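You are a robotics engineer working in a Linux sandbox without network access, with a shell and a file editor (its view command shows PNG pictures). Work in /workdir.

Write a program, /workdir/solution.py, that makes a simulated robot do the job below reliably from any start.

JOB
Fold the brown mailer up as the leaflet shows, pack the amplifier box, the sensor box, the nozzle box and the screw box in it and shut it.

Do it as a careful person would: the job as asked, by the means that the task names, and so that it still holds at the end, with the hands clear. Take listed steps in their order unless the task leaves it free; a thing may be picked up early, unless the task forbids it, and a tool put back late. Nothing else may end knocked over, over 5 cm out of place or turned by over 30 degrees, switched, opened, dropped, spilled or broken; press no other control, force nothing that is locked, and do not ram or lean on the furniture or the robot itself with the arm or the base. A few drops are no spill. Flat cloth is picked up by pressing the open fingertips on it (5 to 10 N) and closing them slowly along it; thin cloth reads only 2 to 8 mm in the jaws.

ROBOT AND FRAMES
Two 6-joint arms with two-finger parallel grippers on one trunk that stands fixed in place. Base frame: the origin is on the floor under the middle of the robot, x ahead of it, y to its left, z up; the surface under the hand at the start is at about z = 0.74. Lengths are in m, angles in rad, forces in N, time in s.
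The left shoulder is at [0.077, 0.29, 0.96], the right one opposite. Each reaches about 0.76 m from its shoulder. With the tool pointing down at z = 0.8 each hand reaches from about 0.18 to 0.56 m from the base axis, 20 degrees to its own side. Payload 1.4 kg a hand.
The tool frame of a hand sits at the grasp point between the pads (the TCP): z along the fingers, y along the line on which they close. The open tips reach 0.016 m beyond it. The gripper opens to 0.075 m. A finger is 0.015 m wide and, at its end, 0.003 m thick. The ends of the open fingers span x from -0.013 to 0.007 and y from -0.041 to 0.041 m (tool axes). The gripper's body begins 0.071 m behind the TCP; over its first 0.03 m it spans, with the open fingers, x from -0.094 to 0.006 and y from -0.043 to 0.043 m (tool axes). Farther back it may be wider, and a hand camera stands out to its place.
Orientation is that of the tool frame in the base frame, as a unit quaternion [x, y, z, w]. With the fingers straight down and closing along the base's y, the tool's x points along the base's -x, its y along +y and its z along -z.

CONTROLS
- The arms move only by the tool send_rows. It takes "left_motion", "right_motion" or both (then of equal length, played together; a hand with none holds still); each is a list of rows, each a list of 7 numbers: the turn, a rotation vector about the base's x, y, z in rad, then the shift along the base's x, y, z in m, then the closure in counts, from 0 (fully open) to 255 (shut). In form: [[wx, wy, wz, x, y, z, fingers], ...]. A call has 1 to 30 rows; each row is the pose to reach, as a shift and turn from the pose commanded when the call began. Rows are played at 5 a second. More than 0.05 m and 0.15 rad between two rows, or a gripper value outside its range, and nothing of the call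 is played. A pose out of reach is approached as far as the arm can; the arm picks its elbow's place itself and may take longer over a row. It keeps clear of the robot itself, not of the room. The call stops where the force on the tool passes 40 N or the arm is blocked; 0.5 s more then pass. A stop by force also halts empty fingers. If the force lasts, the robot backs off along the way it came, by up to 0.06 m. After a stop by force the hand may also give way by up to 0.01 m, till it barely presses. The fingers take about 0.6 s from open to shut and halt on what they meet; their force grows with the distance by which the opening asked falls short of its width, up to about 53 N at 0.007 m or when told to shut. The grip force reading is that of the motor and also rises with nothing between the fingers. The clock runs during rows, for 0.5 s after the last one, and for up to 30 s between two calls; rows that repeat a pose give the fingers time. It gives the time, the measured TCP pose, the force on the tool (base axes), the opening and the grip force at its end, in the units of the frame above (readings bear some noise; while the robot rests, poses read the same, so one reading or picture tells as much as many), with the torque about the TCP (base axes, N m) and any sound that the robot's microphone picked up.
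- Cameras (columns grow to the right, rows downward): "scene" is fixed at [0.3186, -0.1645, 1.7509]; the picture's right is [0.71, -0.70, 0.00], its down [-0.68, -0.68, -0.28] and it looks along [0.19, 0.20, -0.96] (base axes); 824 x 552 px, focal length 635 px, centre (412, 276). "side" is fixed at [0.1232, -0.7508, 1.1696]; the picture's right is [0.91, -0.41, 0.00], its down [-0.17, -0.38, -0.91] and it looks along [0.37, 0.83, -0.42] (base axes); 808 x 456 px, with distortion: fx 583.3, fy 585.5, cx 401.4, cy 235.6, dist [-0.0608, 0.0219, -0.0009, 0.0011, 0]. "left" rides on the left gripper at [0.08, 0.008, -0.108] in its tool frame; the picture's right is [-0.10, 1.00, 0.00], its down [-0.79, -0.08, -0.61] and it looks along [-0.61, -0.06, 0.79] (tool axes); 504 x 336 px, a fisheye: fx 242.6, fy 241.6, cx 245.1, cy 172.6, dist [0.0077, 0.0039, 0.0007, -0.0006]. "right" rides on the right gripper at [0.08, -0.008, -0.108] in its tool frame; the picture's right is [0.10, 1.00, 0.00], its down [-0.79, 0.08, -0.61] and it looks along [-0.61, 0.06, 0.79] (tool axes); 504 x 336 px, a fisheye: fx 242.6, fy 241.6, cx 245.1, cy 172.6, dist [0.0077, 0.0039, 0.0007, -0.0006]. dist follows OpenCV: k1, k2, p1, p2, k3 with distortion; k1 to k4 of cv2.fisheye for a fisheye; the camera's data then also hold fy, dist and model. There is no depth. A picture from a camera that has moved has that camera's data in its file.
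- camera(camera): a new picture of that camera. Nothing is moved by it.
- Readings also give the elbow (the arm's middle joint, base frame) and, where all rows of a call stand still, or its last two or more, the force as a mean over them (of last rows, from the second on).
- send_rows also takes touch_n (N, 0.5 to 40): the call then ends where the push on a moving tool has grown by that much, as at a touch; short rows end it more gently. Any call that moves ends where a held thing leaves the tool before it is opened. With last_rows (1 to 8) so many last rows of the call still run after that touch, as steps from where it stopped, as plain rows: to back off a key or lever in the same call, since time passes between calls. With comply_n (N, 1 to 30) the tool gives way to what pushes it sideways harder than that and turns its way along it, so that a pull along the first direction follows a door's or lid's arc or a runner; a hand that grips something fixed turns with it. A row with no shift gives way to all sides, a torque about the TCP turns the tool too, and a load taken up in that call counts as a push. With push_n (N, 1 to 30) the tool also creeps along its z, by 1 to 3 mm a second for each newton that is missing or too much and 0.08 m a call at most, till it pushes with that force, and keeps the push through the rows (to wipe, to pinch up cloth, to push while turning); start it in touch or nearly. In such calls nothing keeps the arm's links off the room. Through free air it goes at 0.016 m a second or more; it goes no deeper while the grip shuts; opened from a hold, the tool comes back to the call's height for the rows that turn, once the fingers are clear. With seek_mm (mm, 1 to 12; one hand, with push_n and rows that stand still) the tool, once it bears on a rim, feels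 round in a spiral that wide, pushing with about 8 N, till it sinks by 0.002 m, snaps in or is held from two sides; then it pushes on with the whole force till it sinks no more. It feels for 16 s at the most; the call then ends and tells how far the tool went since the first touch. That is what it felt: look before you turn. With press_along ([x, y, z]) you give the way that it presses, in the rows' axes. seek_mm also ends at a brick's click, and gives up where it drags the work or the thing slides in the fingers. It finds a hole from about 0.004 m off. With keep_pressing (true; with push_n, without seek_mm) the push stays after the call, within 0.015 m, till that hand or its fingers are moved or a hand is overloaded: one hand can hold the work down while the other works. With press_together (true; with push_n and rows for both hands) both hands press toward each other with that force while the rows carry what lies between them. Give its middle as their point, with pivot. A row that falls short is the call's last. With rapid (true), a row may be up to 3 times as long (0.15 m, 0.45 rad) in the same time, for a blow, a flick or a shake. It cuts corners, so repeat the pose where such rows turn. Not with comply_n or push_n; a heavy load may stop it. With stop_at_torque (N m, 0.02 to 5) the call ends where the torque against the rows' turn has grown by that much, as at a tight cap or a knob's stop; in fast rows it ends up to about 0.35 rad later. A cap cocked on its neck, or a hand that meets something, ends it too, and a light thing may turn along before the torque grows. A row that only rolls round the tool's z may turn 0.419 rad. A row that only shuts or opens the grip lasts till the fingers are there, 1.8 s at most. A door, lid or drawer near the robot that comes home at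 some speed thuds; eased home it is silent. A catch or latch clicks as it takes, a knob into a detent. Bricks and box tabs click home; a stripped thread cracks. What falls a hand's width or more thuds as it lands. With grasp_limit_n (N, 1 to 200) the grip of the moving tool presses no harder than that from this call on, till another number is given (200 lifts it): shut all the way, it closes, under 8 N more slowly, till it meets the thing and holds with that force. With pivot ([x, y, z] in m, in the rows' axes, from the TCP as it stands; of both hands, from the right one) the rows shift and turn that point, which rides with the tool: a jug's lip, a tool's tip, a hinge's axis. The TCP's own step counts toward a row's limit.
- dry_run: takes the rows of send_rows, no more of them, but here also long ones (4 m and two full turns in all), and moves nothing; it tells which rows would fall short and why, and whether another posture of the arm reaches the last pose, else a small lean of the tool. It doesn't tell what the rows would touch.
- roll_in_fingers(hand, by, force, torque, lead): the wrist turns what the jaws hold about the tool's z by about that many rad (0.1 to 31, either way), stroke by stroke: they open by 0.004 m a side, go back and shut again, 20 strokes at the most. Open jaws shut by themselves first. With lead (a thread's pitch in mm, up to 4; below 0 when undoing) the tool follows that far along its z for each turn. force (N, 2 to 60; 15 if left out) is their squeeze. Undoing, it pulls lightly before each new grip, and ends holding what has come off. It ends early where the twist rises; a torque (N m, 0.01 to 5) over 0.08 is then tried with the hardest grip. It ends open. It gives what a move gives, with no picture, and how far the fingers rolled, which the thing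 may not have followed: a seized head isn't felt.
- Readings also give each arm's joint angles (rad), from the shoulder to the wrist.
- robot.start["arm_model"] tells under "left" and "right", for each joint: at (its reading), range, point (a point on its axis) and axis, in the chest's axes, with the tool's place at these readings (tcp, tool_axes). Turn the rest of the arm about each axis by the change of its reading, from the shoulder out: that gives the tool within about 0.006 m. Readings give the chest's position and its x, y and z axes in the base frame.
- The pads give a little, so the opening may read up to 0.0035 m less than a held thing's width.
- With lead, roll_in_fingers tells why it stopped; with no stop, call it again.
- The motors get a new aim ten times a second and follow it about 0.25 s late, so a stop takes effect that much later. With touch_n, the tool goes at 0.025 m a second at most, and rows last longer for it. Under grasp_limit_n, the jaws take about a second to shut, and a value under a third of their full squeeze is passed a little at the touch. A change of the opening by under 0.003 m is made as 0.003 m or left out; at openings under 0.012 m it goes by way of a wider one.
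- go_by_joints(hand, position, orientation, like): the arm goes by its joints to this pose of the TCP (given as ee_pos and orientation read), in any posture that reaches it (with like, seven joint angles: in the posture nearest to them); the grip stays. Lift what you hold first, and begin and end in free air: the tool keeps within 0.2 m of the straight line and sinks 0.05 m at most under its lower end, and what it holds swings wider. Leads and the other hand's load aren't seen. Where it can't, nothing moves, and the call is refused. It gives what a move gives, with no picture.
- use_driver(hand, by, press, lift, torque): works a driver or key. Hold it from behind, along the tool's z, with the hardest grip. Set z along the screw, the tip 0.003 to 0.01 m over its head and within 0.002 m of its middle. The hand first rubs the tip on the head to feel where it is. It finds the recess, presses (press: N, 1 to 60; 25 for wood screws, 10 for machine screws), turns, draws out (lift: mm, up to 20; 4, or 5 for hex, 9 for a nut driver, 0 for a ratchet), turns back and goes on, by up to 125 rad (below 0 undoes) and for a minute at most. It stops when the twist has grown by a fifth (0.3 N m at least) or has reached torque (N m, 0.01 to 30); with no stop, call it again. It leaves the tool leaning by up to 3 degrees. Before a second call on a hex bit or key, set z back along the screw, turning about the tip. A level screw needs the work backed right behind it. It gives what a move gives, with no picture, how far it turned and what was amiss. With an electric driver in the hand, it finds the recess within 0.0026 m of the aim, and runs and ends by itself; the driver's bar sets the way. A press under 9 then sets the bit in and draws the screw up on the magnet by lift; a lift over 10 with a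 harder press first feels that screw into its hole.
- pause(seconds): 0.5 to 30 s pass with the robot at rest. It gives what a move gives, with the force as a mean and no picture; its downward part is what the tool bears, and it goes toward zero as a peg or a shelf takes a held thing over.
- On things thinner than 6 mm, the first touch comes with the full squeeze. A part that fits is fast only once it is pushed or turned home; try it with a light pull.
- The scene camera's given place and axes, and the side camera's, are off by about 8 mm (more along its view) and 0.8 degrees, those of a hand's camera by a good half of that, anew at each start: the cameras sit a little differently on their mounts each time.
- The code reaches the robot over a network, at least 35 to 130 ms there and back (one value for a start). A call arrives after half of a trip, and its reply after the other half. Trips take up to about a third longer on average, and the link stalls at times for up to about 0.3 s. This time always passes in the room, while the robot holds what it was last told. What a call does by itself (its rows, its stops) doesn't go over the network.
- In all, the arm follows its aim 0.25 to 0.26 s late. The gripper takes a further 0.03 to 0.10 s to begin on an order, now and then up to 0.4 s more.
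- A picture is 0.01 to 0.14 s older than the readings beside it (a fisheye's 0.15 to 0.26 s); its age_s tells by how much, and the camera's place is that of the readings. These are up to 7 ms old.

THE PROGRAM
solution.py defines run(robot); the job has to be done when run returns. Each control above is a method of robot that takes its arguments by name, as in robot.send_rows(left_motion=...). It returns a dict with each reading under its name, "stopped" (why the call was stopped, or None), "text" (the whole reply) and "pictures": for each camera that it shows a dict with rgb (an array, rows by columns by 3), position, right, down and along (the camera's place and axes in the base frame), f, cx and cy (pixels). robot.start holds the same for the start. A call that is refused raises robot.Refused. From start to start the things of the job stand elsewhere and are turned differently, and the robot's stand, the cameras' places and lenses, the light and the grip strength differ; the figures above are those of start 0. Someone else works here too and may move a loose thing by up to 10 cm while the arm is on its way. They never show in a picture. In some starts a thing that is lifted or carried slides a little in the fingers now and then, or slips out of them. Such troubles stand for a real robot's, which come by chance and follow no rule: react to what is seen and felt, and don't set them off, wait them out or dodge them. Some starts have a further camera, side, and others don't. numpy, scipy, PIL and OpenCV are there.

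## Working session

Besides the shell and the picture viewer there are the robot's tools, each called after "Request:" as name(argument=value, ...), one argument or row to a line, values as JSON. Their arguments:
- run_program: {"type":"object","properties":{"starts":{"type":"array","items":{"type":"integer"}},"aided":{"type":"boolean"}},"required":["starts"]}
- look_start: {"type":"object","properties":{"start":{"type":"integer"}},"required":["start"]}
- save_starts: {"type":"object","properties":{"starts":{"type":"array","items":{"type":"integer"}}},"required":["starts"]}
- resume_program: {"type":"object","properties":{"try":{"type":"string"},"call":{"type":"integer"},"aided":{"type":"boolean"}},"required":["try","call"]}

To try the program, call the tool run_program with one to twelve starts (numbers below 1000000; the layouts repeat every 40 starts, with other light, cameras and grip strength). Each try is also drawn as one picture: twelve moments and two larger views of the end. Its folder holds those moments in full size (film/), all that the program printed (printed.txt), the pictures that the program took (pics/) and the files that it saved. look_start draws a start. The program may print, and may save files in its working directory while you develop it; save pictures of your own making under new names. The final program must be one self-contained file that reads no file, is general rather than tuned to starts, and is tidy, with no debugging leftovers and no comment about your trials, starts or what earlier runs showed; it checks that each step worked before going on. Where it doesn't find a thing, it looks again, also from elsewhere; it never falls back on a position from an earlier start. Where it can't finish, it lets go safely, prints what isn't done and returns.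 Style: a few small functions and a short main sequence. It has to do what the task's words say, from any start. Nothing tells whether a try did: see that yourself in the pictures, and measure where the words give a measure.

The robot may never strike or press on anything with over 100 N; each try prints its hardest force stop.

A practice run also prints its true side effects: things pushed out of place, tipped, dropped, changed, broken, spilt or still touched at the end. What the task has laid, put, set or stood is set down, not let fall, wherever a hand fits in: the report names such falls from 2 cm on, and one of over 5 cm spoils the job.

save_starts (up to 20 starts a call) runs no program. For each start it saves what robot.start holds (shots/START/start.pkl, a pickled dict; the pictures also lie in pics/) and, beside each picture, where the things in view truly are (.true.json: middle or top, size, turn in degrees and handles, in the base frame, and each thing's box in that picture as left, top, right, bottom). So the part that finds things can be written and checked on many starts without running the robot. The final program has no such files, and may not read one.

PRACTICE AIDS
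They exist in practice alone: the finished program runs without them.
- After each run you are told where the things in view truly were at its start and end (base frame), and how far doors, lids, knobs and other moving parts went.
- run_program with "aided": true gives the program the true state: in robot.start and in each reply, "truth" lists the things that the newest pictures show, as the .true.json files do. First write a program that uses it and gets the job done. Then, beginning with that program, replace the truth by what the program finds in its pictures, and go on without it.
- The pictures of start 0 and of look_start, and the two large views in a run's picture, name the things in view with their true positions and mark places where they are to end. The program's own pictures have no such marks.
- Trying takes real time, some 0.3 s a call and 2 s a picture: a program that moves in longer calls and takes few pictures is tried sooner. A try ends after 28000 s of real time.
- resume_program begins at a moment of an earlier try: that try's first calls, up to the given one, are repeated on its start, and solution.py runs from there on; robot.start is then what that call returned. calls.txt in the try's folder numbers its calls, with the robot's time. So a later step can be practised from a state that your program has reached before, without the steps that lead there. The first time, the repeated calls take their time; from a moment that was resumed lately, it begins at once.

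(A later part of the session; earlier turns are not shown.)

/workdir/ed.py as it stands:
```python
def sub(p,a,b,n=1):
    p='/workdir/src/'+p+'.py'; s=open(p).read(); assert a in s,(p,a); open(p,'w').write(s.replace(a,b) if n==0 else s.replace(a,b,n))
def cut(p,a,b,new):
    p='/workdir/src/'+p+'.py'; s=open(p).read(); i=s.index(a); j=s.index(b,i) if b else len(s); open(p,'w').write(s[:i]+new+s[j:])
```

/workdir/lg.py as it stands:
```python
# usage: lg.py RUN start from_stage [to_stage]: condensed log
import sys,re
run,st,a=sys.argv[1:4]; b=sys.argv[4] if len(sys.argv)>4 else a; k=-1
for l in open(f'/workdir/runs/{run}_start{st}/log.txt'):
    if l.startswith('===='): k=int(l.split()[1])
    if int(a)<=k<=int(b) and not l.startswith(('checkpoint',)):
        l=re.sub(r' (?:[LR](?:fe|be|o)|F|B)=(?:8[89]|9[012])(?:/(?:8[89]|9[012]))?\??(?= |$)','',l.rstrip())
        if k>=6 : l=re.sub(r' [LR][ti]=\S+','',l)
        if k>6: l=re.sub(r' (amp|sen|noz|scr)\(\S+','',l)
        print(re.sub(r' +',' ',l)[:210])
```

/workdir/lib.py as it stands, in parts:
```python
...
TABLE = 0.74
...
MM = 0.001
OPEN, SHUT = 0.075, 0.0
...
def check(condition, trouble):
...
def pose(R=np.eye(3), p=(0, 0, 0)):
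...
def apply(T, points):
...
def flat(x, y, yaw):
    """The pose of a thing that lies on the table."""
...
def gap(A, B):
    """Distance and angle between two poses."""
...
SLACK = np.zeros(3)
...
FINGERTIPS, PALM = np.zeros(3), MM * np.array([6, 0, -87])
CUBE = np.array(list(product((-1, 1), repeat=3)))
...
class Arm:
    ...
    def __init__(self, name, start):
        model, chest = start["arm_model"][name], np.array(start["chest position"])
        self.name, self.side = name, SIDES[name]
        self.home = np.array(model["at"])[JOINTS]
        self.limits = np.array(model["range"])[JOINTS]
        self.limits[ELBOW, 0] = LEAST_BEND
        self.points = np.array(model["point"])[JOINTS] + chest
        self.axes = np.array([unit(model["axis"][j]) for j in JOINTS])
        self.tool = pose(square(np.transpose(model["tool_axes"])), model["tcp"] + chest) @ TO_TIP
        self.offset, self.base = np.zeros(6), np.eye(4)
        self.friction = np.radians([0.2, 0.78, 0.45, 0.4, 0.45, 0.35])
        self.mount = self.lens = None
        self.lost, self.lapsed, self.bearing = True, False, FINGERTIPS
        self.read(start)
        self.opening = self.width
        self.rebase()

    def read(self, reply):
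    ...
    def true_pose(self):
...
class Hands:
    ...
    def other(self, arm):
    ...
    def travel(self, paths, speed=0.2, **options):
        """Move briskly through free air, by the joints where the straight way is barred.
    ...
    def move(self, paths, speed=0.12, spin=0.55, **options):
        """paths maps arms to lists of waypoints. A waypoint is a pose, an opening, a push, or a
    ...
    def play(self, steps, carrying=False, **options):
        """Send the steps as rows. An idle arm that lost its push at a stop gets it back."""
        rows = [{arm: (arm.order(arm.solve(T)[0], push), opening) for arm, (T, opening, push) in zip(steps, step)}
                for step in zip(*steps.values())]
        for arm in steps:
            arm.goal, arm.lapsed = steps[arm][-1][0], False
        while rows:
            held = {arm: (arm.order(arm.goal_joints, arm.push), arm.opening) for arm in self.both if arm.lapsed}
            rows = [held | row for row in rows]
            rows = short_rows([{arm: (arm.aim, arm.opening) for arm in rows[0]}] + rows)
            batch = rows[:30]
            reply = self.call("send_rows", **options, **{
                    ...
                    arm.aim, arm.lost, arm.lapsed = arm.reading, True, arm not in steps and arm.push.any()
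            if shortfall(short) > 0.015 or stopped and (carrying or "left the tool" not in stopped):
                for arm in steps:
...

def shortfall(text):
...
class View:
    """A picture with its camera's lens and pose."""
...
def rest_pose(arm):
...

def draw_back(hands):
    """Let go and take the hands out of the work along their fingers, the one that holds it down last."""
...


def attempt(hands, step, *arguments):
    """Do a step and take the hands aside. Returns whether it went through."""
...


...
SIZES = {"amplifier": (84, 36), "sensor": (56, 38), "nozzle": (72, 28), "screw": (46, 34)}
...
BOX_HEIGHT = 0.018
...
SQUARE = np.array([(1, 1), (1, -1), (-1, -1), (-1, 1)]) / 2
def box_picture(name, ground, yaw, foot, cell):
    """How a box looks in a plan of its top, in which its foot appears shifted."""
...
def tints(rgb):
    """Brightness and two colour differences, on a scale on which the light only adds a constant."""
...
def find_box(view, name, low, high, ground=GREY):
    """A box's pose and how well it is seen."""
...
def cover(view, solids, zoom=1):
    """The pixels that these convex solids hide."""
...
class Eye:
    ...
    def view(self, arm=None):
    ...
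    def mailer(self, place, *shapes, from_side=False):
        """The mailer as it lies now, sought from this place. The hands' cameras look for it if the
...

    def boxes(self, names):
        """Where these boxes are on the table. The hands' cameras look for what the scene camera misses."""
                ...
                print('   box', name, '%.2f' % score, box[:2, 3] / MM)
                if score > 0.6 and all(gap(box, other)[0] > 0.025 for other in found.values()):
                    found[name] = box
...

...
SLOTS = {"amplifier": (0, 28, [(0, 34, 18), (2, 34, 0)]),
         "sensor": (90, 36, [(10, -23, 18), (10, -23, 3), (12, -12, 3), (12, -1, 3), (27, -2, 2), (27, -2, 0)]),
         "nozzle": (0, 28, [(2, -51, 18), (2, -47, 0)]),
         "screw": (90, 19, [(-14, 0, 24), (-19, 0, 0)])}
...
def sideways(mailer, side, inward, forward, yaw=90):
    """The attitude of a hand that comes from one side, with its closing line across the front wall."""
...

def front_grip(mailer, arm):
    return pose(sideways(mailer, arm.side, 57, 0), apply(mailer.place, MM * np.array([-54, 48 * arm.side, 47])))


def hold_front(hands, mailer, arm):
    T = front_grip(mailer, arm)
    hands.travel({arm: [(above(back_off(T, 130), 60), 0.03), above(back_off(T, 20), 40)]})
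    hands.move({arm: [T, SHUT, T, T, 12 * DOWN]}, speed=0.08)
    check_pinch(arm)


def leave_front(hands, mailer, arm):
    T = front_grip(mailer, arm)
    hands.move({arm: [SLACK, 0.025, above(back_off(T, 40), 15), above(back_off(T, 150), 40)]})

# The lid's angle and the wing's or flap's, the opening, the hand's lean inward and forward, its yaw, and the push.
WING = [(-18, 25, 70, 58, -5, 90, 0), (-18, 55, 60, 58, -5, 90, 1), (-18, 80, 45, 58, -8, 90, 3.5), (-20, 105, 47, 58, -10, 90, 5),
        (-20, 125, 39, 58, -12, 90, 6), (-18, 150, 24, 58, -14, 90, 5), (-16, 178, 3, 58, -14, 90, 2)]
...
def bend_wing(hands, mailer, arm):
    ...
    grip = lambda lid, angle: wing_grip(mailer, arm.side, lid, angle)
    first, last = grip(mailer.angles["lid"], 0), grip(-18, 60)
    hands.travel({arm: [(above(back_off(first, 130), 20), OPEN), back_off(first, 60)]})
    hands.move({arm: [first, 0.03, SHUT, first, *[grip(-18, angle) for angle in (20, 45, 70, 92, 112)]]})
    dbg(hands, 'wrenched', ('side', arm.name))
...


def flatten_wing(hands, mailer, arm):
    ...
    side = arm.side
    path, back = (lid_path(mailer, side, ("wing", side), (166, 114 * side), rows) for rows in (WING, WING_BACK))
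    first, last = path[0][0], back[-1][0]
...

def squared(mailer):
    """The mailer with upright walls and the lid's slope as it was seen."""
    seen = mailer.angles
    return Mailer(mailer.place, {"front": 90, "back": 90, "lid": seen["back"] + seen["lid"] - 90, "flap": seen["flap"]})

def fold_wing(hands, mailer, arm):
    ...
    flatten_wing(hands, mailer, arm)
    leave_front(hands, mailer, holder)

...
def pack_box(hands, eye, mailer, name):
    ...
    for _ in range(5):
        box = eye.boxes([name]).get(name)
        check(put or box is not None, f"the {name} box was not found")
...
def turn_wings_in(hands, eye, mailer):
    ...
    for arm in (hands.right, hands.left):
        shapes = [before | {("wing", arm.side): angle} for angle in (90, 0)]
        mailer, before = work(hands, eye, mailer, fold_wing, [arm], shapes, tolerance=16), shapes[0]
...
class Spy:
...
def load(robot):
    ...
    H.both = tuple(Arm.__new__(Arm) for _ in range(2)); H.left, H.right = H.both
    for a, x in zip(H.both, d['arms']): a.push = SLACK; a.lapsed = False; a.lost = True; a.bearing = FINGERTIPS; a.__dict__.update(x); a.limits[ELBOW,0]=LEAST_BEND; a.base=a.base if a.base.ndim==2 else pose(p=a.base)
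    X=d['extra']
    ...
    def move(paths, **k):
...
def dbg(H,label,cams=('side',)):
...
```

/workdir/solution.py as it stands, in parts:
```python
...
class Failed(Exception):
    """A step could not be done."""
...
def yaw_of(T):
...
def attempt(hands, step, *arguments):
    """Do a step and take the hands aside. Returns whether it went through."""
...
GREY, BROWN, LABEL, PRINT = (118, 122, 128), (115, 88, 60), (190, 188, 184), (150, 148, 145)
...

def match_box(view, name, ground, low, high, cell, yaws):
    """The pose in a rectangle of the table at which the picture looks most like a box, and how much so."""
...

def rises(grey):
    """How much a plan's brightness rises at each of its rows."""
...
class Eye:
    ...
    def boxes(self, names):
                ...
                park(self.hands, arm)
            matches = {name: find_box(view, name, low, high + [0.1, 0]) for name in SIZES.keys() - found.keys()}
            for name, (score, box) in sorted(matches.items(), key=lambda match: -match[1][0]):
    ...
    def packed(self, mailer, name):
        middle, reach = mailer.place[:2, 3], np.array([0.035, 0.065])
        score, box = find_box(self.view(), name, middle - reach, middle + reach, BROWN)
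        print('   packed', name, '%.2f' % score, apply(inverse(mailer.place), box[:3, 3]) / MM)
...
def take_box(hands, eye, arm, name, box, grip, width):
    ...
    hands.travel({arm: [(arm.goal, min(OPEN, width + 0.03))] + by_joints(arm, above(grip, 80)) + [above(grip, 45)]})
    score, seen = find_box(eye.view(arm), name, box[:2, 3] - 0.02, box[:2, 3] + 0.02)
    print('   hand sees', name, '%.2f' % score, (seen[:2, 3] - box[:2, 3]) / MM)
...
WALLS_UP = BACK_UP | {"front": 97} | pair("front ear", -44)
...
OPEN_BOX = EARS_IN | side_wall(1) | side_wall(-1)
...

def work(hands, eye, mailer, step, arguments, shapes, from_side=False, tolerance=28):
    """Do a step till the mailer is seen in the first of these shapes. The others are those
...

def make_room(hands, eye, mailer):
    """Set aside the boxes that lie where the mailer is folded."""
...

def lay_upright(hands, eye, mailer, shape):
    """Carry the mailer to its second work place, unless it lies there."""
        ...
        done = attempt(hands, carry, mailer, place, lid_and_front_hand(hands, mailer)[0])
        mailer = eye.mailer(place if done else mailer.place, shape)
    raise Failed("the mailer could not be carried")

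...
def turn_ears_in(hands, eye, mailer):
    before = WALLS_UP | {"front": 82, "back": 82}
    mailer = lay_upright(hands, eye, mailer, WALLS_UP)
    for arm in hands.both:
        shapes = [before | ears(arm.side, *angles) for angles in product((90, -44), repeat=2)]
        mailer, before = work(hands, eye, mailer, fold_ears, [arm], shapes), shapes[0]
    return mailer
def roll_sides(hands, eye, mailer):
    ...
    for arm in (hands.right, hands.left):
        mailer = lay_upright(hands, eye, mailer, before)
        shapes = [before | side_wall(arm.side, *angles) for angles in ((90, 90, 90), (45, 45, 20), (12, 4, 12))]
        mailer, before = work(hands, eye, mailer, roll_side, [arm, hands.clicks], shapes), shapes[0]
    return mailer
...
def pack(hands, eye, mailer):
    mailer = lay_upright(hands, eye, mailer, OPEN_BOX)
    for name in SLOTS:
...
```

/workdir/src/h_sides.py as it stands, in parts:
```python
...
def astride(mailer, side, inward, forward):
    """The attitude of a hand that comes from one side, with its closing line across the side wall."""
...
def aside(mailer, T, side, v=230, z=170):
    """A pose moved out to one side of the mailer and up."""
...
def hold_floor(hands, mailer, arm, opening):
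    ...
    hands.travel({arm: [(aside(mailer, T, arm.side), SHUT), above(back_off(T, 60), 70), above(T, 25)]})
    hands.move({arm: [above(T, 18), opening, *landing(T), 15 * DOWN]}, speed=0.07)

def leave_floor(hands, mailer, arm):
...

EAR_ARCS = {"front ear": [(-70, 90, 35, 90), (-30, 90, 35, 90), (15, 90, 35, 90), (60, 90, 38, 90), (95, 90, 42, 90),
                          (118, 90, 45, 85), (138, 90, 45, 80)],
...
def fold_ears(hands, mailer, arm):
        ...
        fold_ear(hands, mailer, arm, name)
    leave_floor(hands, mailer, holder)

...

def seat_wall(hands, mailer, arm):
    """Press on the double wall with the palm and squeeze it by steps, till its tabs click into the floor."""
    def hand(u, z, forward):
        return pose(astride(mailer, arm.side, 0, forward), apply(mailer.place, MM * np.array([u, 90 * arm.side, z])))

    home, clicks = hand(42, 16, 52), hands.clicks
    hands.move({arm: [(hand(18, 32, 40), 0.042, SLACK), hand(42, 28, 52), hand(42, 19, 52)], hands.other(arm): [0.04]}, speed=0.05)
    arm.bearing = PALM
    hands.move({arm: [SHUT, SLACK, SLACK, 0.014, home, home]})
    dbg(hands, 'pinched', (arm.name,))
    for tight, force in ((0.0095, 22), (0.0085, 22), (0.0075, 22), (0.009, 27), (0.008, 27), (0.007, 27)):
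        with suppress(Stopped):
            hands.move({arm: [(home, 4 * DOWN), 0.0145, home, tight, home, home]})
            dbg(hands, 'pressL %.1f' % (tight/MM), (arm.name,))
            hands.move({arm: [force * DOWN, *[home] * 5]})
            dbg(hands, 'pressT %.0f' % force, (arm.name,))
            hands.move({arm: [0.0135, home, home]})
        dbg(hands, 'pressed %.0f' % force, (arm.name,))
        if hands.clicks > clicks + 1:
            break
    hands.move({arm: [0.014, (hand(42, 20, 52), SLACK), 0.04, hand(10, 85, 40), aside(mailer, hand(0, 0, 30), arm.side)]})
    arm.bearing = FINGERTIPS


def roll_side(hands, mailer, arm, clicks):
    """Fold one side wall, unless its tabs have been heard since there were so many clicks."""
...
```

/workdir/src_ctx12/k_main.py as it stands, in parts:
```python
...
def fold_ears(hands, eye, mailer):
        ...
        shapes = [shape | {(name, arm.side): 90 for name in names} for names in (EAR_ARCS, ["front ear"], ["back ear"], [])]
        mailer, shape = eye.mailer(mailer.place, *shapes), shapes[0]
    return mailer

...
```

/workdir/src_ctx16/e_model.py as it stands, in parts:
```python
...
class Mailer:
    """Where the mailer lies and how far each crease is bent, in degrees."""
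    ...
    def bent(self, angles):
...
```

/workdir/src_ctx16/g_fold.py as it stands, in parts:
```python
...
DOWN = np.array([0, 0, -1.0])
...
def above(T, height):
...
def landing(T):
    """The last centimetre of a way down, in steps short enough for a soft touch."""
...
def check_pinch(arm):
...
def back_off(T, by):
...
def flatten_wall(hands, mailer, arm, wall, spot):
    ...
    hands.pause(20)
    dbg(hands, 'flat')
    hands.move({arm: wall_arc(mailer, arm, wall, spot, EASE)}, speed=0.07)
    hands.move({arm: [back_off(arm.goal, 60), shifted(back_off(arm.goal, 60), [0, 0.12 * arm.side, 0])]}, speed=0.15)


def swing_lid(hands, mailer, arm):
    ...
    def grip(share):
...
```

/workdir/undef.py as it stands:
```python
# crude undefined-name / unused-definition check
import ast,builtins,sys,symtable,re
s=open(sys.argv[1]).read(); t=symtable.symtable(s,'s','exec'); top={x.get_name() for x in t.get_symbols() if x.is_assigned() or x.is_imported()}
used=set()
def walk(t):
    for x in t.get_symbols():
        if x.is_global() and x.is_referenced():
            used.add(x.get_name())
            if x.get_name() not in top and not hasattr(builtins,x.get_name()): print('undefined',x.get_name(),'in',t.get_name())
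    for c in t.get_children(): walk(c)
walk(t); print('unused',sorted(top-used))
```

```bash
cd /workdir; python3 - <<'E'
from ed import *
# stops of a hand that presses down
sub('b_arm','''        """Send the steps as rows. An idle arm that lost its push at a stop gets it back."""
''','''        """Send the steps as rows. An idle arm that lost its push at a stop gets it back. A mere jolt
        stops a hand that presses down hard, so the rows go on after two such stops."""
''')
sub('b_arm','''            arm.goal, arm.lapsed = steps[arm][-1][0], False
        while rows:''','''            arm.goal, arm.lapsed = steps[arm][-1][0], False
        jolts = 0
        while rows:''')
sub('b_arm','''            if shortfall(short) > 0.015 or stopped and (carrying or "left the tool" not in stopped):''',
'''            jolted = stopped and any(f"{arm.name} hand" in stopped and arm.push[2] < -10 for arm in self.both)
            jolts += bool(jolted)
            harmless = not stopped or jolted and jolts <= 2 or "left the tool" in stopped and not carrying
            if shortfall(short) > 0.015 or not harmless:''')
sub('b_arm','''        self.lost, self.lapsed, self.bearing = True, False, FINGERTIPS
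''','''        self.lost, self.lapsed, self.bearing, self.way_out = True, False, FINGERTIPS, []
''')
sub('dev',"a.bearing = FINGERTIPS;","a.bearing = FINGERTIPS; a.way_out = [];")
# ways out
cut('d_calib','def draw_back','def attempt','''def leave(hands, arm):
    """Take a hand that has held the work out by the way that was noted for it."""
    way, arm.way_out = arm.way_out, []
    hands.move({arm: way}, speed=0.15)


def draw_back(hands):
    """Let go and take the hands out of the work along their fingers, the one that holds it down last."""
    for arm in sorted(hands.both, key=lambda arm: len(arm.way_out)):
        arm.bearing = FINGERTIPS
        if arm.way_out:
            with suppress(Stopped):
                leave(hands, arm)
        elif arm.goal[2, 3] < TABLE + 0.3 and gap(arm.goal, rest_pose(arm))[0] > 0.1:
            opening = min(OPEN, arm.width + 0.02 * (arm.opening < arm.width - MM))
            for step in ((SLACK, opening), above(back_off(arm.goal, 70), 15)):
                with suppress(Stopped):
                    hands.move({arm: [step]}, grasp_limit_n=200)


''')
cut('h_sides','    hands.move({arm: [above(T, 18), opening','EAR_ARCS =','''    arm.way_out = [SLACK, above(T, 8), 0.02, above(back_off(T, 60), 70), aside(mailer, T, arm.side)]
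    hands.move({arm: [above(T, 18), opening, *landing(T), 15 * DOWN]}, speed=0.07)


''')
sub('h_sides','leave_floor(hands, mailer, holder)','leave(hands, holder)',0)
cut('j_close','def front_grip','# The lid\'s angle and','''def hold_front(hands, mailer, arm):
    T = pose(sideways(mailer, arm.side, 57, 0), apply(mailer.place, MM * np.array([-54, 48 * arm.side, 47])))
    hands.travel({arm: [(above(back_off(T, 130), 60), 0.03), above(back_off(T, 20), 40)]})
    arm.way_out = [SLACK, 0.025, above(back_off(T, 40), 15), above(back_off(T, 150), 40)]
    hands.move({arm: [T, SHUT, T, T, 12 * DOWN]}, speed=0.08)
    check_pinch(arm)


''')
sub('j_close','leave_front(hands, mailer, holder)','leave(hands, holder)',0)
# click
cut('h_sides','def seat_wall','def roll_side','''def seat_wall(hands, mailer, arm):
    """Pinch the double wall so lightly that it can still slide, and press on it with the palm
    till its tabs click into the floor."""
    def hand(u, z, forward):
        return pose(astride(mailer, arm.side, 0, forward), apply(mailer.place, MM * np.array([u, 90 * arm.side, z])))

    home, clicks = hand(42, 16, 52), hands.clicks
    hands.move({arm: [(hand(18, 32, 40), 0.042, SLACK), hand(42, 28, 52), hand(42, 19, 52)], hands.other(arm): [0.04]}, speed=0.05)
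    arm.bearing = PALM
    hands.move({arm: [0.006, SLACK, SLACK]})
    dbg(hands, 'pinched', (arm.name,))
    for opening in (8.3, 7.5, 8.8, 6.8, 8, 9.3, 6):
        hands.move({arm: [(home, 4 * DOWN), 0.014, home, opening * MM, home, home, 22 * DOWN, *[home] * 6]})
        dbg(hands, 'pressT %.1f' % opening, (arm.name,))
        hands.move({arm: [0.014, home]})
        if hands.clicks > clicks + 1:
            break
    dbg(hands, 'pressed', (arm.name,))
    hands.move({arm: [(hand(42, 20, 52), SLACK), 0.04, hand(10, 85, 40), aside(mailer, hand(0, 0, 30), arm.side)]})
    arm.bearing = FINGERTIPS


''')
# wings
cut('j_close','WING = [','WRENCH','''WING = [(-18, 25, 70, 58, -5, 90, 0), (-18, 55, 63, 58, -5, 90, 1), (-18, 80, 49, 58, -8, 90, 3.5), (-20, 105, 51, 58, -10, 90, 5),
        (-20, 125, 42, 58, -12, 90, 6), (-18, 150, 26, 58, -14, 90, 5), (-16, 178, 2, 58, -14, 90, 2)]
WING_BACK = [(-14, 150, 32, 58, -14, 90, 0), (-16, 110, 62, 58, -10, 90, 0), (-18, 70, 62, 58, -5, 90, 0)]
''')
sub('j_close','''    first, last = grip(mailer.angles["lid"], 0), grip(-18, 60)
''','''    seen = mailer.angles["wing", arm.side]
    first, last = grip(mailer.angles["lid"], min(seen, 60)), grip(-18, 60)
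''')
sub('j_close','for angle in (20, 45, 70, 92, 112)]]})','for angle in (20, 45, 70, 92, 112) if angle > seen]]})')
sub('j_close','(166, 114 * side)','(168, 118 * side)')
sub('j_close','''    dbg(hands, 'flat')
    hands.move({arm: back + [back_off(last, 60), above(back_off(last, 130), 40)]})
''','''    dbg(hands, 'flat')
    pinched = arm.grip > 3 and np.linalg.norm((arm.true_pose() - arm.goal)[:3, 3] @ arm.goal[:3, 1]) < 0.015
    hands.move({arm: back + [back_off(last, 60), above(back_off(last, 130), 40)]})
    check(pinched, "the wing was not between the fingers")
''')
sub('j_close','''    """The mailer with upright walls and the lid's slope as it was seen."""
    seen = mailer.angles
    return Mailer(mailer.place, {"front": 90, "back": 90, "lid": seen["back"] + seen["lid"] - 90, "flap": seen["flap"]})''','''    """The mailer with upright walls and the lid's slope as it was seen."""
    return mailer.bent({"front": 90, "back": 90, "lid": mailer.angles["back"] + mailer.angles["lid"] - 90})''')
sub('k_main','for angle in (90, 0)]','for angle in (90, 50, 0)]')
# packing
sub('i_pack','[(10, -23, 18), (10, -23, 3), (12, -12, 3), (12, -1, 3), (27, -2, 2), (27, -2, 0)]','[(10, -23, 18), (10, -23, 6), (12, -12, 6), (12, -1, 6), (27, -2, 4), (27, -2, 0)]')
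sub('i_pack','[(2, -51, 18), (2, -47, 0)]','[(2, -57, 20), (2, -57, 9), (2, -47, 7), (2, -47, 0)]')
E
cat src/e_model.py; grep -n "leave_f" src/*.py; sed -n '/^def carry/,/^def /p' src/g_fold.py; python3 lg.py 102 18 6 | cut -c1-200 | head -40
```

```text
# ---------------------------------------------------------------- the mailer's panels

def mirrored(half):
    return half + [(u, -v) for u, v in reversed(half)]


def panel_table():
    """Each panel's parent, a point of its crease, its outward direction and its outline, in mm."""
    panels = {
        "floor": (None, (0, 0), (1, 0), mirrored([(-54, 93.2), (54, 93.2)])),
        "front": ("floor", (-54, 0), (-1, 0), mirrored([(-101.5, 0.1), (-104, 6.5), (-111.7, 9.5), (-111.7, 90), (-54, 90)])),
        "back": ("floor", (54, 0), (1, 0), mirrored([(54, 90), (112, 90)])),
        "lid": ("back", (112, 0), (1, 0), mirrored([(112, 82), (217, 82)])),
        "flap": ("lid", (217, 0), (1, 0), mirrored([(217, 78.5), (250, 78.5), (263.5, 73), (270, 58)]))}
    ear = [(57, 90), (57, 136), (61, 140.5), (94, 140.5), (108, 116), (110, 90)]
    for name, parent, hinge, outline in (
            ("front ear", "front", 90, [(-u, v) for u, v in ear]),
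            ("back ear", "back", 90, ear),
            ("wing", "lid", 82, [(114.5, 82), (117, 94), (122, 104), (131, 114), (143, 123), (159, 132),
                                 (194, 132), (209.5, 84.5), (209.5, 82)]),
            ("outer", "floor", 93.2, [(-55.3, 93.2), (-55.3, 151.3), (55.3, 151.3), (55.3, 93.2)]),
            ("top", "outer", 151.3, [(-51.5, 151.3), (-51.5, 158.1), (51.5, 158.1), (51.5, 151.3)]),
            ("inner", "top", 158.1, [(-51.3, 158.1), (-48.8, 214.5), (48.8, 214.5), (51.3, 158.1)])):
        for side in (1, -1):
            panels[name, side] = (parent if parent in panels else (parent, side), (0, side * hinge), (0, side),
                                  [(u, side * v) for u, v in outline])
    return panels


PANELS = panel_table()
CORNERS = {name: MM * np.array([(u, v, z) for u, v in panel[3] for z in (0, 3)]) for name, panel in PANELS.items()}


@lru_cache(maxsize=1000)
def crease(name, degrees):
    _, point, (du, dv), _ = PANELS[name]
    return about(np.r_[point, 1.5] * MM, [dv, -du, 0], np.radians(degrees))


class Mailer:
    """Where the mailer lies and how far each crease is bent, in degrees."""

    def __init__(self, place, angles=None):
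        self.place, self.angles = place, {name: 0.0 for name in PANELS} | (angles or {})

    def bent(self, angles):
        return Mailer(self.place, self.angles | angles)

    def frame(self, name):
        """What takes a panel's points from where they lie in the flat blank to where they are."""
        parent = PANELS[name][0]
        return self.frame(parent) @ crease(name, self.angles[name]) if parent else self.place

    def solids(self):
        return [apply(self.frame(name), corners) for name, corners in CORNERS.items()]

    def point(self, name, u, v, z=0):
        return apply(self.frame(name), MM * np.array([u, v, z]))

    def outward(self, name):
        return self.frame(name)[:3, :2] @ PANELS[name][2]

    def normal(self, name):
        """The way a panel moves as it is folded."""
        return self.frame(name)[:3, 2]
def carry(hands, mailer, place, arm):
    """Lift the mailer by its tuck flap and set it down at this place."""
    def grip(share):
        shape = Mailer(between(mailer.place, place, share), mailer.angles)
        return shape.frame("flap") @ pose(turn([0, np.radians(87), 0]) @ attitude(-90 * arm.side, 67, -90 * arm.side),
                                          MM * np.array([243, 40 * arm.side, 1.5]))

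    hands.travel({arm: [(above(back_off(grip(0), 30), 50), OPEN)]})
    hands.move({arm: [grip(0), SHUT, grip(0)]})
    check_pinch(arm)
    try:
        hands.move({arm: [above(grip(share), 55) for share in (0, 0.33, 0.66, 1)]}, carrying=True)
    finally:
        down = shifted(arm.goal, [0, 0, grip(1)[2, 3] + 0.003 - arm.goal[2, 3]])
        hands.move({arm: [down, 0.03, OPEN, above(back_off(down, 60), 40)]})
==== 6 pack t 898 real 2052
 box amplifier 0.87 [544.8 308.2]
 box sensor 0.82 [622.8 233.2]
 box screw 0.76 [ 487.8 -363.8]
 box nozzle 0.70 [ 326.8 -382.8]
 hand sees amplifier 0.70 [-2. -2.]
[351] SEE q0.93 [410.7 -1.2] -0.2 err [ 2.7 -2.2] -0.2 lid=-23/-23? amp(2,36,12,-1,t0)
 packed amplifier 0.83 [ 0.9 37. 0. ]
 box sensor 0.82 [622.8 233.2]
 box screw 0.76 [ 487.8 -363.8]
 box nozzle 0.70 [ 326.8 -382.8]
 box amplifier 0.66 [410.8 35.2]
 hand sees sensor 0.83 [ 0. -2.]
[367] SEE q0.92 [411.3 9.6] -0.7 err [ 1.3 -2.4] 0.3 lid=-20/-23? amp(3,43,12,0,t0) sen(25,-13,12,-90,t0)
 packed sensor 0.75 [ 25.1 -11.7 0. ]
 box screw 0.76 [ 487.8 -363.8]
 box nozzle 0.70 [ 326.8 -382.8]
 box amplifier 0.62 [414.8 53.2]
 box sensor 0.60 [436.8 -2.8]
 hand sees nozzle 0.76 [0. 0.]
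[383] SEE q0.99 [415.8 9.6] -0.7 err [ 2.8 -2.4] 0.3 lid=-27/-23? amp(3,42,12,0,t0) sen(27,-12,12,89,t0) noz(8,-57,17,-3,t90)
 packed nozzle 0.42 [-6.5 37.9 0. ]
 box screw 0.76 [ 487.8 -363.8]
 box amplifier 0.61 [417.8 52.2]
 box sensor 0.58 [441.8 -0.8]
 box nozzle 0.49 [546.8 221.2]
 box nozzle 0.63 [ 666.8 -317.8]
 box sensor 0.25 [372.8 304.2]
 box screw 0.76 [ 487.8 -363.8]
 box amplifier 0.61 [417.8 52.2]
 box sensor 0.58 [441.8 -0.8]
 box nozzle 0.49 [546.8 221.2]
 box nozzle 0.63 [ 665.8 -315.8]
 box sensor 0.63 [ 483.8 -356.8]
park nozzle right [ 648.8 -325.8]
 hand sees nozzle 0.30 [38. 38.]
TROUBLE <function move_box at 0x7f6966e66160> Failed('the box has been moved')
[398] trouble: lid=-23 flap=-3? | ([0.413, 0.012, 0.741], -1.0, 0)
[402] SEE q0.99 [415.8 9.6] -0.7 err [ 2.8 -2.4] 0.3 lid=-28/-23? amp(3,42,12,0,t0) sen(27,-12,12,89,t0) noz(8,-57,17,-3,t90)
 packed nozzle 0.42 [-6.5 37.9 0. ]
```

```bash
cd /workdir; python3 - <<'E'
from ed import *
sub('k_main','box = eye.boxes([name]).get(name)','box = eye.boxes([name], 0.7 if put else 0.6).get(name)')
sub('f_look','def boxes(self, names):','def boxes(self, names, least=0.6):')
sub('f_look','if score > 0.6 and all','if score > least and all')
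E
python3 mk.py; cat > t32.py <<'E'
from lib import *
import lib,json,pickle,glob,sys
def pic(f):
    d=json.load(open(f+'.json')); d['rgb']=cv2.imread(f+'.png')[...,::-1].copy(); return d
def match2(view, name, ground, low, high, cell, yaws):
    xs, ys = (np.arange(a - 0.05, b + 0.05, cell) for a, b in zip(low, high))
    plan, shown = (view.plan(image, xs, ys, TABLE + BOX_HEIGHT) for image in (view.rgb, view.ground))
    plan = tints(np.float32(np.where(shown[..., None] > 0.99, plan, np.median(plan[shown >= shown.max()], 0))))
    sight = view.T[:3, 3] - np.r_[np.add(low, high) / 2, TABLE]
    best = -1, None
    for yaw in yaws:
        picture = box_picture(name, ground, yaw, BOX_HEIGHT * sight[:2] / sight[2], cell)
        near = cv2.dilate(np.uint8((picture != ground).any(2)), np.ones((2 * round(0.004 / cell) + 1,) * 2))
        scores = cv2.matchTemplate(plan, tints(picture), cv2.TM_CCOEFF_NORMED, mask=near if MASK else None)
        _, score, _, (j, i) = cv2.minMaxLoc(np.nan_to_num(scores, posinf=0))
        if score > best[0]:
            best = score, flat(xs[i + len(picture) // 2], ys[j + len(picture) // 2], yaw)
    return best
lib.match_box=match2
for run,ck,f in [('102_start16',6,'414_scene'),('102_start18',6,sorted(glob.glob('runs/102_start18/pics/38[4-9]_scene.png'))[0][-13:-4]),('101_start15',0,'102_scene')]:
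    d=pickle.load(open(f'runs/{run}/ck_{ck}.pkl','rb')); e=d['extra']['eye']
    v=View(pic(f'runs/{run}/pics/{f}'),e['T']); low,high=e['table']; say(run,f,low,high)
    for mode in range(4):
        MASK=mode//2
        corners = (low + high + [0.2, 0]) / 2 + SQUARE * (high - low + [0.19, -0.01])
        v.ground=np.float32(cover(v,[np.c_[corners,np.full(4,TABLE)]])) if mode%2 else np.ones_like(v.grey)
        say('  mode',mode,*[f"{n[:3]} {s:.2f} {b[:2,3]/MM}" for n in SIZES for s,b in [find_box(v,n,low,high+[.1,0])]])
E
python3 t32.py; grep -n "box \|park" runs/102_start16/log.txt | tail -32 | cut -c1-80 | paste - - - -
```

```text
8:   box screw 0.75 [ 557.  -276.8]	9:   box nozzle 0.71 [ 437.  -293.8]	10:park amplifier left [563.  367.2]	12:   box sensor 0.79 [479.  243.2]
13:   box screw 0.76 [ 557.  -276.8]	14:   box nozzle 0.71 [ 437.  -293.8]	15:   box amplifier 0.63 [564.  365.2]	16:park sensor left [603.  247.2]
18:   box sensor 0.78 [601.  247.2]	19:   box screw 0.76 [ 557.  -276.8]	20:   box nozzle 0.71 [ 437.  -293.8]	21:   box amplifier 0.63 [564.  365.2]
22:park nozzle right [ 503.  -372.8]	24:   box sensor 0.78 [601.  247.2]	25:   box screw 0.75 [ 557.  -276.8]	26:   box nozzle 0.74 [ 503.  -369.8]
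27:   box amplifier 0.63 [564.  365.2]	180:   box sensor 0.78 [601.  247.2]	181:   box screw 0.75 [ 557.  -276.8]	182:   box nozzle 0.74 [ 502.  -369.8]
183:   box amplifier 0.63 [564.  365.2]	185:TROUBLE <function move_box at 0x7fa20109e160> Failed('the box has been moved	189:   box sensor 0.78 [601.  247.2]	190:   box screw 0.75 [ 557.  -276.8]
191:   box nozzle 0.74 [ 502.  -369.8]	192:   box amplifier 0.59 [415.  -11.8]	193:   box amplifier 0.53 [405.    4.2]	194:   box amplifier 0.55 [403.  -23.8]
195:   box amplifier 0.55 [505.  393.2]	196:   box amplifier 0.59 [415.  -27.8]	203:    check(put or box is not None, f"the {name} box was not found")	207:<run_path>.Failed: the amplifier box was not foundTraceback (most recent call last):
  File "/workdir/t32.py", line 20, in <module>
    for run,ck,f in [('102_start16',6,'414_scene'),('102_start18',6,sorted(glob.glob('runs/102_start18/pics/38[4-9]_scene.png'))[0][-13:-4]),('101_start15',0,'102_scene')]:
                                                                    ~~~~~~~~~~~~~~~~~~~~~~~~~~~~~~~~~~~~~~~~~~~~~~~~~~~~~~~~~~~~^^^
IndexError: list index out of range
```

```bash
cd /workdir; ls runs/102_start18/pics | grep -E "^(38|39|40).*png" | tr '\n' ' '; sed -i "s|sorted(glob.glob('runs/102_start18/pics/38\[4-9\]_scene.png'))\[0\]\[-13:-4\]|sorted(glob.glob('runs/102_start18/pics/4[0-9][0-9]_scene.png'))[0][-13:-4]|" t32.py; python3 t32.py
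```

```text
381_left.png 392_scene.png 393_scene.png 394_scene.png 397_left.png 408_scene.png 409_scene.png 102_start16 414_scene [ 0.2 -0.4] [0.6 0.4]
  mode 0 amp 0.59 [415.  -11.8] sen 0.78 [601.  247.2] noz 0.74 [ 502.  -369.8] scr 0.75 [ 557.  -276.8]
  mode 1 amp 0.72 [505.  395.2] sen 0.78 [601.  247.2] noz 0.74 [ 502.  -369.8] scr 0.75 [ 557.  -276.8]
  mode 2 amp 0.75 [505.  395.2] sen 0.80 [601.  247.2] noz 0.71 [ 502.  -369.8] scr 0.77 [ 557.  -276.8]
  mode 3 amp 0.71 [505.  395.2] sen 0.80 [601.  247.2] noz 0.71 [ 502.  -369.8] scr 0.77 [ 557.  -276.8]
102_start18 408_scene [ 0.2 -0.5] [0.7 0.4]
  mode 0 amp 0.62 [414.8  53.2] sen 0.60 [436.8  -2.8] noz 0.70 [ 326.8 -382.8] scr 0.76 [ 487.8 -363.8]
  mode 1 amp 0.62 [414.8  53.2] sen 0.60 [436.8  -2.8] noz 0.70 [ 326.8 -382.8] scr 0.76 [ 487.8 -363.8]
  mode 2 amp 0.79 [414.8  53.2] sen 0.65 [436.8  -2.8] noz 0.67 [ 326.8 -382.8] scr 0.78 [ 487.8 -363.8]
  mode 3 amp 0.79 [414.8  53.2] sen 0.65 [436.8  -2.8] noz 0.67 [ 326.8 -382.8] scr 0.78 [ 487.8 -363.8]
101_start15 102_scene [ 0.2 -0.4] [0.6 0.4]
  mode 0 amp 0.88 [393.4 352.5] sen 0.84 [477.4 256.5] noz 0.80 [ 292.4 -277.5] scr 0.83 [ 479.4 -280.5]
  mode 1 amp 0.88 [393.4 352.5] sen 0.84 [477.4 256.5] noz 0.80 [ 292.4 -277.5] scr 0.83 [ 479.4 -280.5]
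  mode 2 amp 0.87 [393.4 352.5] sen 0.85 [477.4 256.5] noz 0.78 [ 292.4 -277.5] scr 0.83 [ 479.4 -280.5]
  mode 3 amp 0.87 [393.4 352.5] sen 0.85 [477.4 256.5] noz 0.78 [ 292.4 -277.5] scr 0.83 [ 479.4 -280.5]
```

```bash
cd /workdir; ls runs/102_start16/pics | tr '\n' ' ' | cut -c1-600; cat > t33.py <<'E'
exec(open('t32.py').read().split("for run,ck,f in")[0])
R={m:[] for m in range(3)}
for r in sorted(glob.glob('runs/10[12]_start*')):
    d=pickle.load(open(f'{r}/ck_0.pkl','rb')); e=d['extra']['eye']; low,high=e['table']
    fs=[f for f in sorted(glob.glob(r+'/pics/*_scene.png')) if int(f.split('/')[-1][:3])>=d['n']]
    if not fs: continue
    p=pic(fs[0][:-4]); v=View(p,e['T'])
    corners = (low + high + [0.2, 0]) / 2 + SQUARE * (high - low + [0.19, -0.01])
    top=np.float32(cover(v,[np.c_[corners,np.full(4,TABLE)]]))
    for mode in range(3):
        MASK=mode//2; out=[]
        for n in SIZES:
            v.ground=top.copy() if mode%2 else np.ones_like(v.grey)
            s,b=find_box(v,n,low,high+[.1,0])
            v.ground*=1-cover(v,[apply(b,CUBE*np.r_[np.array(SIZES[n])/2+5,20]*MM)])
            s2,b2=find_box(v,n,low,high+[.1,0]); out+=[s,s2]
        R[mode].append(out)
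for m in R:
    a=np.array(R[m]); say(m,len(a),'true min/med',np.round(100*a[:,::2].min(0)),np.round(100*np.median(a[:,::2],0)),'false max/med',np.round(100*a[:,1::2].max(0)),np.round(100*np.median(a[:,1::2],0)))
E
timeout 550 python3 t33.py
```

```text
000_left.json 000_left.png 000_right.json 000_right.png 000_scene.json 000_scene.png 000_side.json 000_side.png 003_scene.json 003_scene.png 006_left.json 006_left.png 010_left.json 010_left.png 013_left.json 013_left.png 017_left.json 017_left.png 020_left.json 020_left.png 023_left.json 023_left.png 027_left.json 027_left.png 030_left.json 030_left.png 034_left.json 034_left.png 037_left.json 037_left.png 040_left.json 040_left.png 044_left.json 044_left.png 047_left.json 047_left.png 052_right.json 052_right.png 055_right.json 055_right.png 059_right.json 059_right.png 062_right.json 062_ri
```

```bash
cd /workdir; sed -i "s|sorted(glob.glob('runs/10\[12\]_start\*'))|sorted(glob.glob('runs/102_start*'))[:int(sys.argv[1])]|" t33.py; time (OMP_NUM_THREADS=1 OPENBLAS_NUM_THREADS=1 timeout 100 python3 t33.py 1); ls runs/102_start16/pics | grep scene.png | tr '\n' ' '
```

```text
0 1 true min/med [87. 81. 69. 80.] [87. 81. 69. 80.] false max/med [55. 56. 42. 52.] [55. 56. 42. 52.]
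1 1 true min/med [87. 81. 74. 80.] [87. 81. 74. 80.] false max/med [55. 56. 42. 52.] [55. 56. 42. 52.]
2 1 true min/med [87. 82. 72. 81.] [87. 82. 72. 81.] false max/med [55. 59. 43. 57.] [55. 59. 43. 57.]
000_scene.png 003_scene.png 098_scene.png 099_scene.png 114_scene.png 129_scene.png 143_scene.png 144_scene.png 150_scene.png 156_scene.png 161_scene.png 209_scene.png 240_scene.png 264_scene.png 271_scene.png 288_scene.png 305_scene.png 339_scene.png 372_scene.png 380_scene.png 403_scene.png 404_scene.png 408_scene.png 412_scene.png 413_scene.png 414_scene.png 
real	1m23.496s
user	1m19.136s
sys	0m0.717s
```

```bash
cd /workdir; python3 - <<'E'
from ed import *
cut('f_look','def match_box','def rises','''def box_plan(view, table, xs, ys):
    """A plan at the height of the boxes' tops, made plain where the picture does not show the table."""
    plan, shown = (view.plan(image, xs, ys, TABLE + BOX_HEIGHT) for image in (view.rgb, np.ones_like(view.grey)))
    x, y, z = view.T[:3, 3]
    (near, right), (_, left) = table
    stretch = (z - TABLE) / (z - TABLE - BOX_HEIGHT)
    shown *= np.outer(x + stretch * (xs - x) > near + 0.005, np.abs(y + stretch * (ys - y) - (left + right) / 2) < (left - right) / 2 - 0.005)
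    return tints(np.float32(np.where(shown[..., None] > 0.99, plan, np.median(plan[shown >= shown.max()], 0))))


def match_box(view, table, name, ground, low, high, cell, yaws):
    """The pose in a rectangle of the table at which the picture looks most like a box, and how much so."""
    xs, ys = (np.arange(a - 0.05, b + 0.05, cell) for a, b in zip(low, high))
    plan, sight = box_plan(view, table, xs, ys), view.T[:3, 3] - np.r_[np.add(low, high) / 2, TABLE]
    best = -1, None
    for yaw in yaws:
        picture = box_picture(name, ground, yaw, BOX_HEIGHT * sight[:2] / sight[2], cell)
        near = cv2.dilate(np.uint8((picture != ground).any(2)), np.ones((2 * round(0.004 / cell) + 1,) * 2))
        scores = cv2.matchTemplate(plan, tints(picture), cv2.TM_CCOEFF_NORMED, mask=near if ground == BROWN else None)
        _, score, _, (j, i) = cv2.minMaxLoc(np.nan_to_num(scores, posinf=0))
        if score > best[0]:
            best = score, flat(xs[i + len(picture) // 2], ys[j + len(picture) // 2], yaw)
    return best


def find_box(view, table, name, low, high, ground=GREY):
    """How well a box is seen, and its pose."""
    _, box = match_box(view, table, name, ground, low, high, 0.003, np.radians(np.arange(0, 180, 10)))
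    return match_box(view, table, name, ground, box[:2, 3] - 0.005, box[:2, 3] + 0.005, MM,
                     yaw_of(box) + np.radians(np.arange(-12, 13, 1.5)))


''')
sub('f_look','find_box(view, name, low, high + [0.1, 0])','find_box(view, self.table, name, low, high + [0.1, 0])')
sub('f_look','find_box(self.view(), name,','find_box(self.view(), self.table, name,')
sub('i_pack','find_box(eye.view(arm), name,','find_box(eye.view(arm), eye.table, name,')
# put the mailer back between tries while its lid is open and bare
cut('k_main','def work(','def make_room','''def work(hands, eye, mailer, step, arguments, shapes, upright=False, from_side=False, tolerance=28):
    """Do a step till the mailer is seen in the first of these shapes. The others are those
    that it may have if the step fails; the last is the one that it had before."""
    folded = [name for name, angle in shapes[0].items() if angle - shapes[-1].get(name, 0) > 30]
    for _ in range(4):
        if upright:
            mailer = lay_upright(hands, eye, mailer, shapes[::-1])
        done = attempt(hands, step, mailer, *arguments)
        mailer = eye.mailer(mailer.place, *shapes, from_side=from_side)
        if done and all(mailer.angles[name] > shapes[0][name] - tolerance for name in folded):
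            return mailer
    raise Failed("it does not stay folded")


''')
sub('k_main','def lay_upright(hands, eye, mailer, shape):','def lay_upright(hands, eye, mailer, shapes):')
sub('k_main','mailer.place, shape)\n    raise Failed("the mailer could','mailer.place, *shapes)\n    raise Failed("the mailer could')
sub('k_main','lay_upright(hands, eye, mailer, WALLS_UP)','lay_upright(hands, eye, mailer, [WALLS_UP])')
sub('k_main','lay_upright(hands, eye, mailer, OPEN_BOX)','lay_upright(hands, eye, mailer, [OPEN_BOX])')
sub('k_main','        mailer = lay_upright(hands, eye, mailer, before)\n','')
sub('k_main','[arm, hands.clicks], shapes), shapes[0]','[arm, hands.clicks], shapes, upright=True), shapes[0]')
sub('k_main','fold_ears, [arm], shapes), shapes[0]','fold_ears, [arm], shapes, upright=True), shapes[0]')
E
python3 mk.py exp.py; python3 undef.py solution.py; cat > t34.py <<'E'
exec(open('t32.py').read().split("def match2")[0])
for run,ck,f in [('102_start16',6,'414_scene'),('102_start16',6,'425_left'),('102_start18',6,'397_left')]:
    d=pickle.load(open(f'runs/{run}/ck_{ck}.pkl','rb')); e=d['extra']['eye']; p=pic(f'runs/{run}/pics/{f}')
    v=View(p,e['T']) if 'scene' in f else View(p,pose(np.transpose([p['right'],p['down'],p['along']]),p['position'])); low,high=e['table']
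    say(run,f,*[f"{n[:3]} {s:.2f} {b[:2,3]/MM}" for n in SIZES for s,b in [find_box(v,e['table'],n,low,high+[.1,0])]])
E
timeout 200 python3 t34.py
```

```text
undefined CKPT in load
unused ['res', 'run', 'trace', 'truth', 'untrace']
102_start16 414_scene amp 0.73 [505.  395.2] sen 0.78 [601.  247.2] noz 0.74 [ 502.  -369.8] scr 0.75 [ 557.  -276.8]
102_start16 425_left amp 0.53 [535.  375.2] sen 0.54 [541.   19.2] noz 0.14 [521.  370.2] scr 0.50 [536.   20.2]
102_start18 397_left amp 0.50 [796.8 318.2] sen 0.24 [618.8 176.2] noz 0.20 [789.8 318.2] scr 0.42 [686.8 148.2]
```

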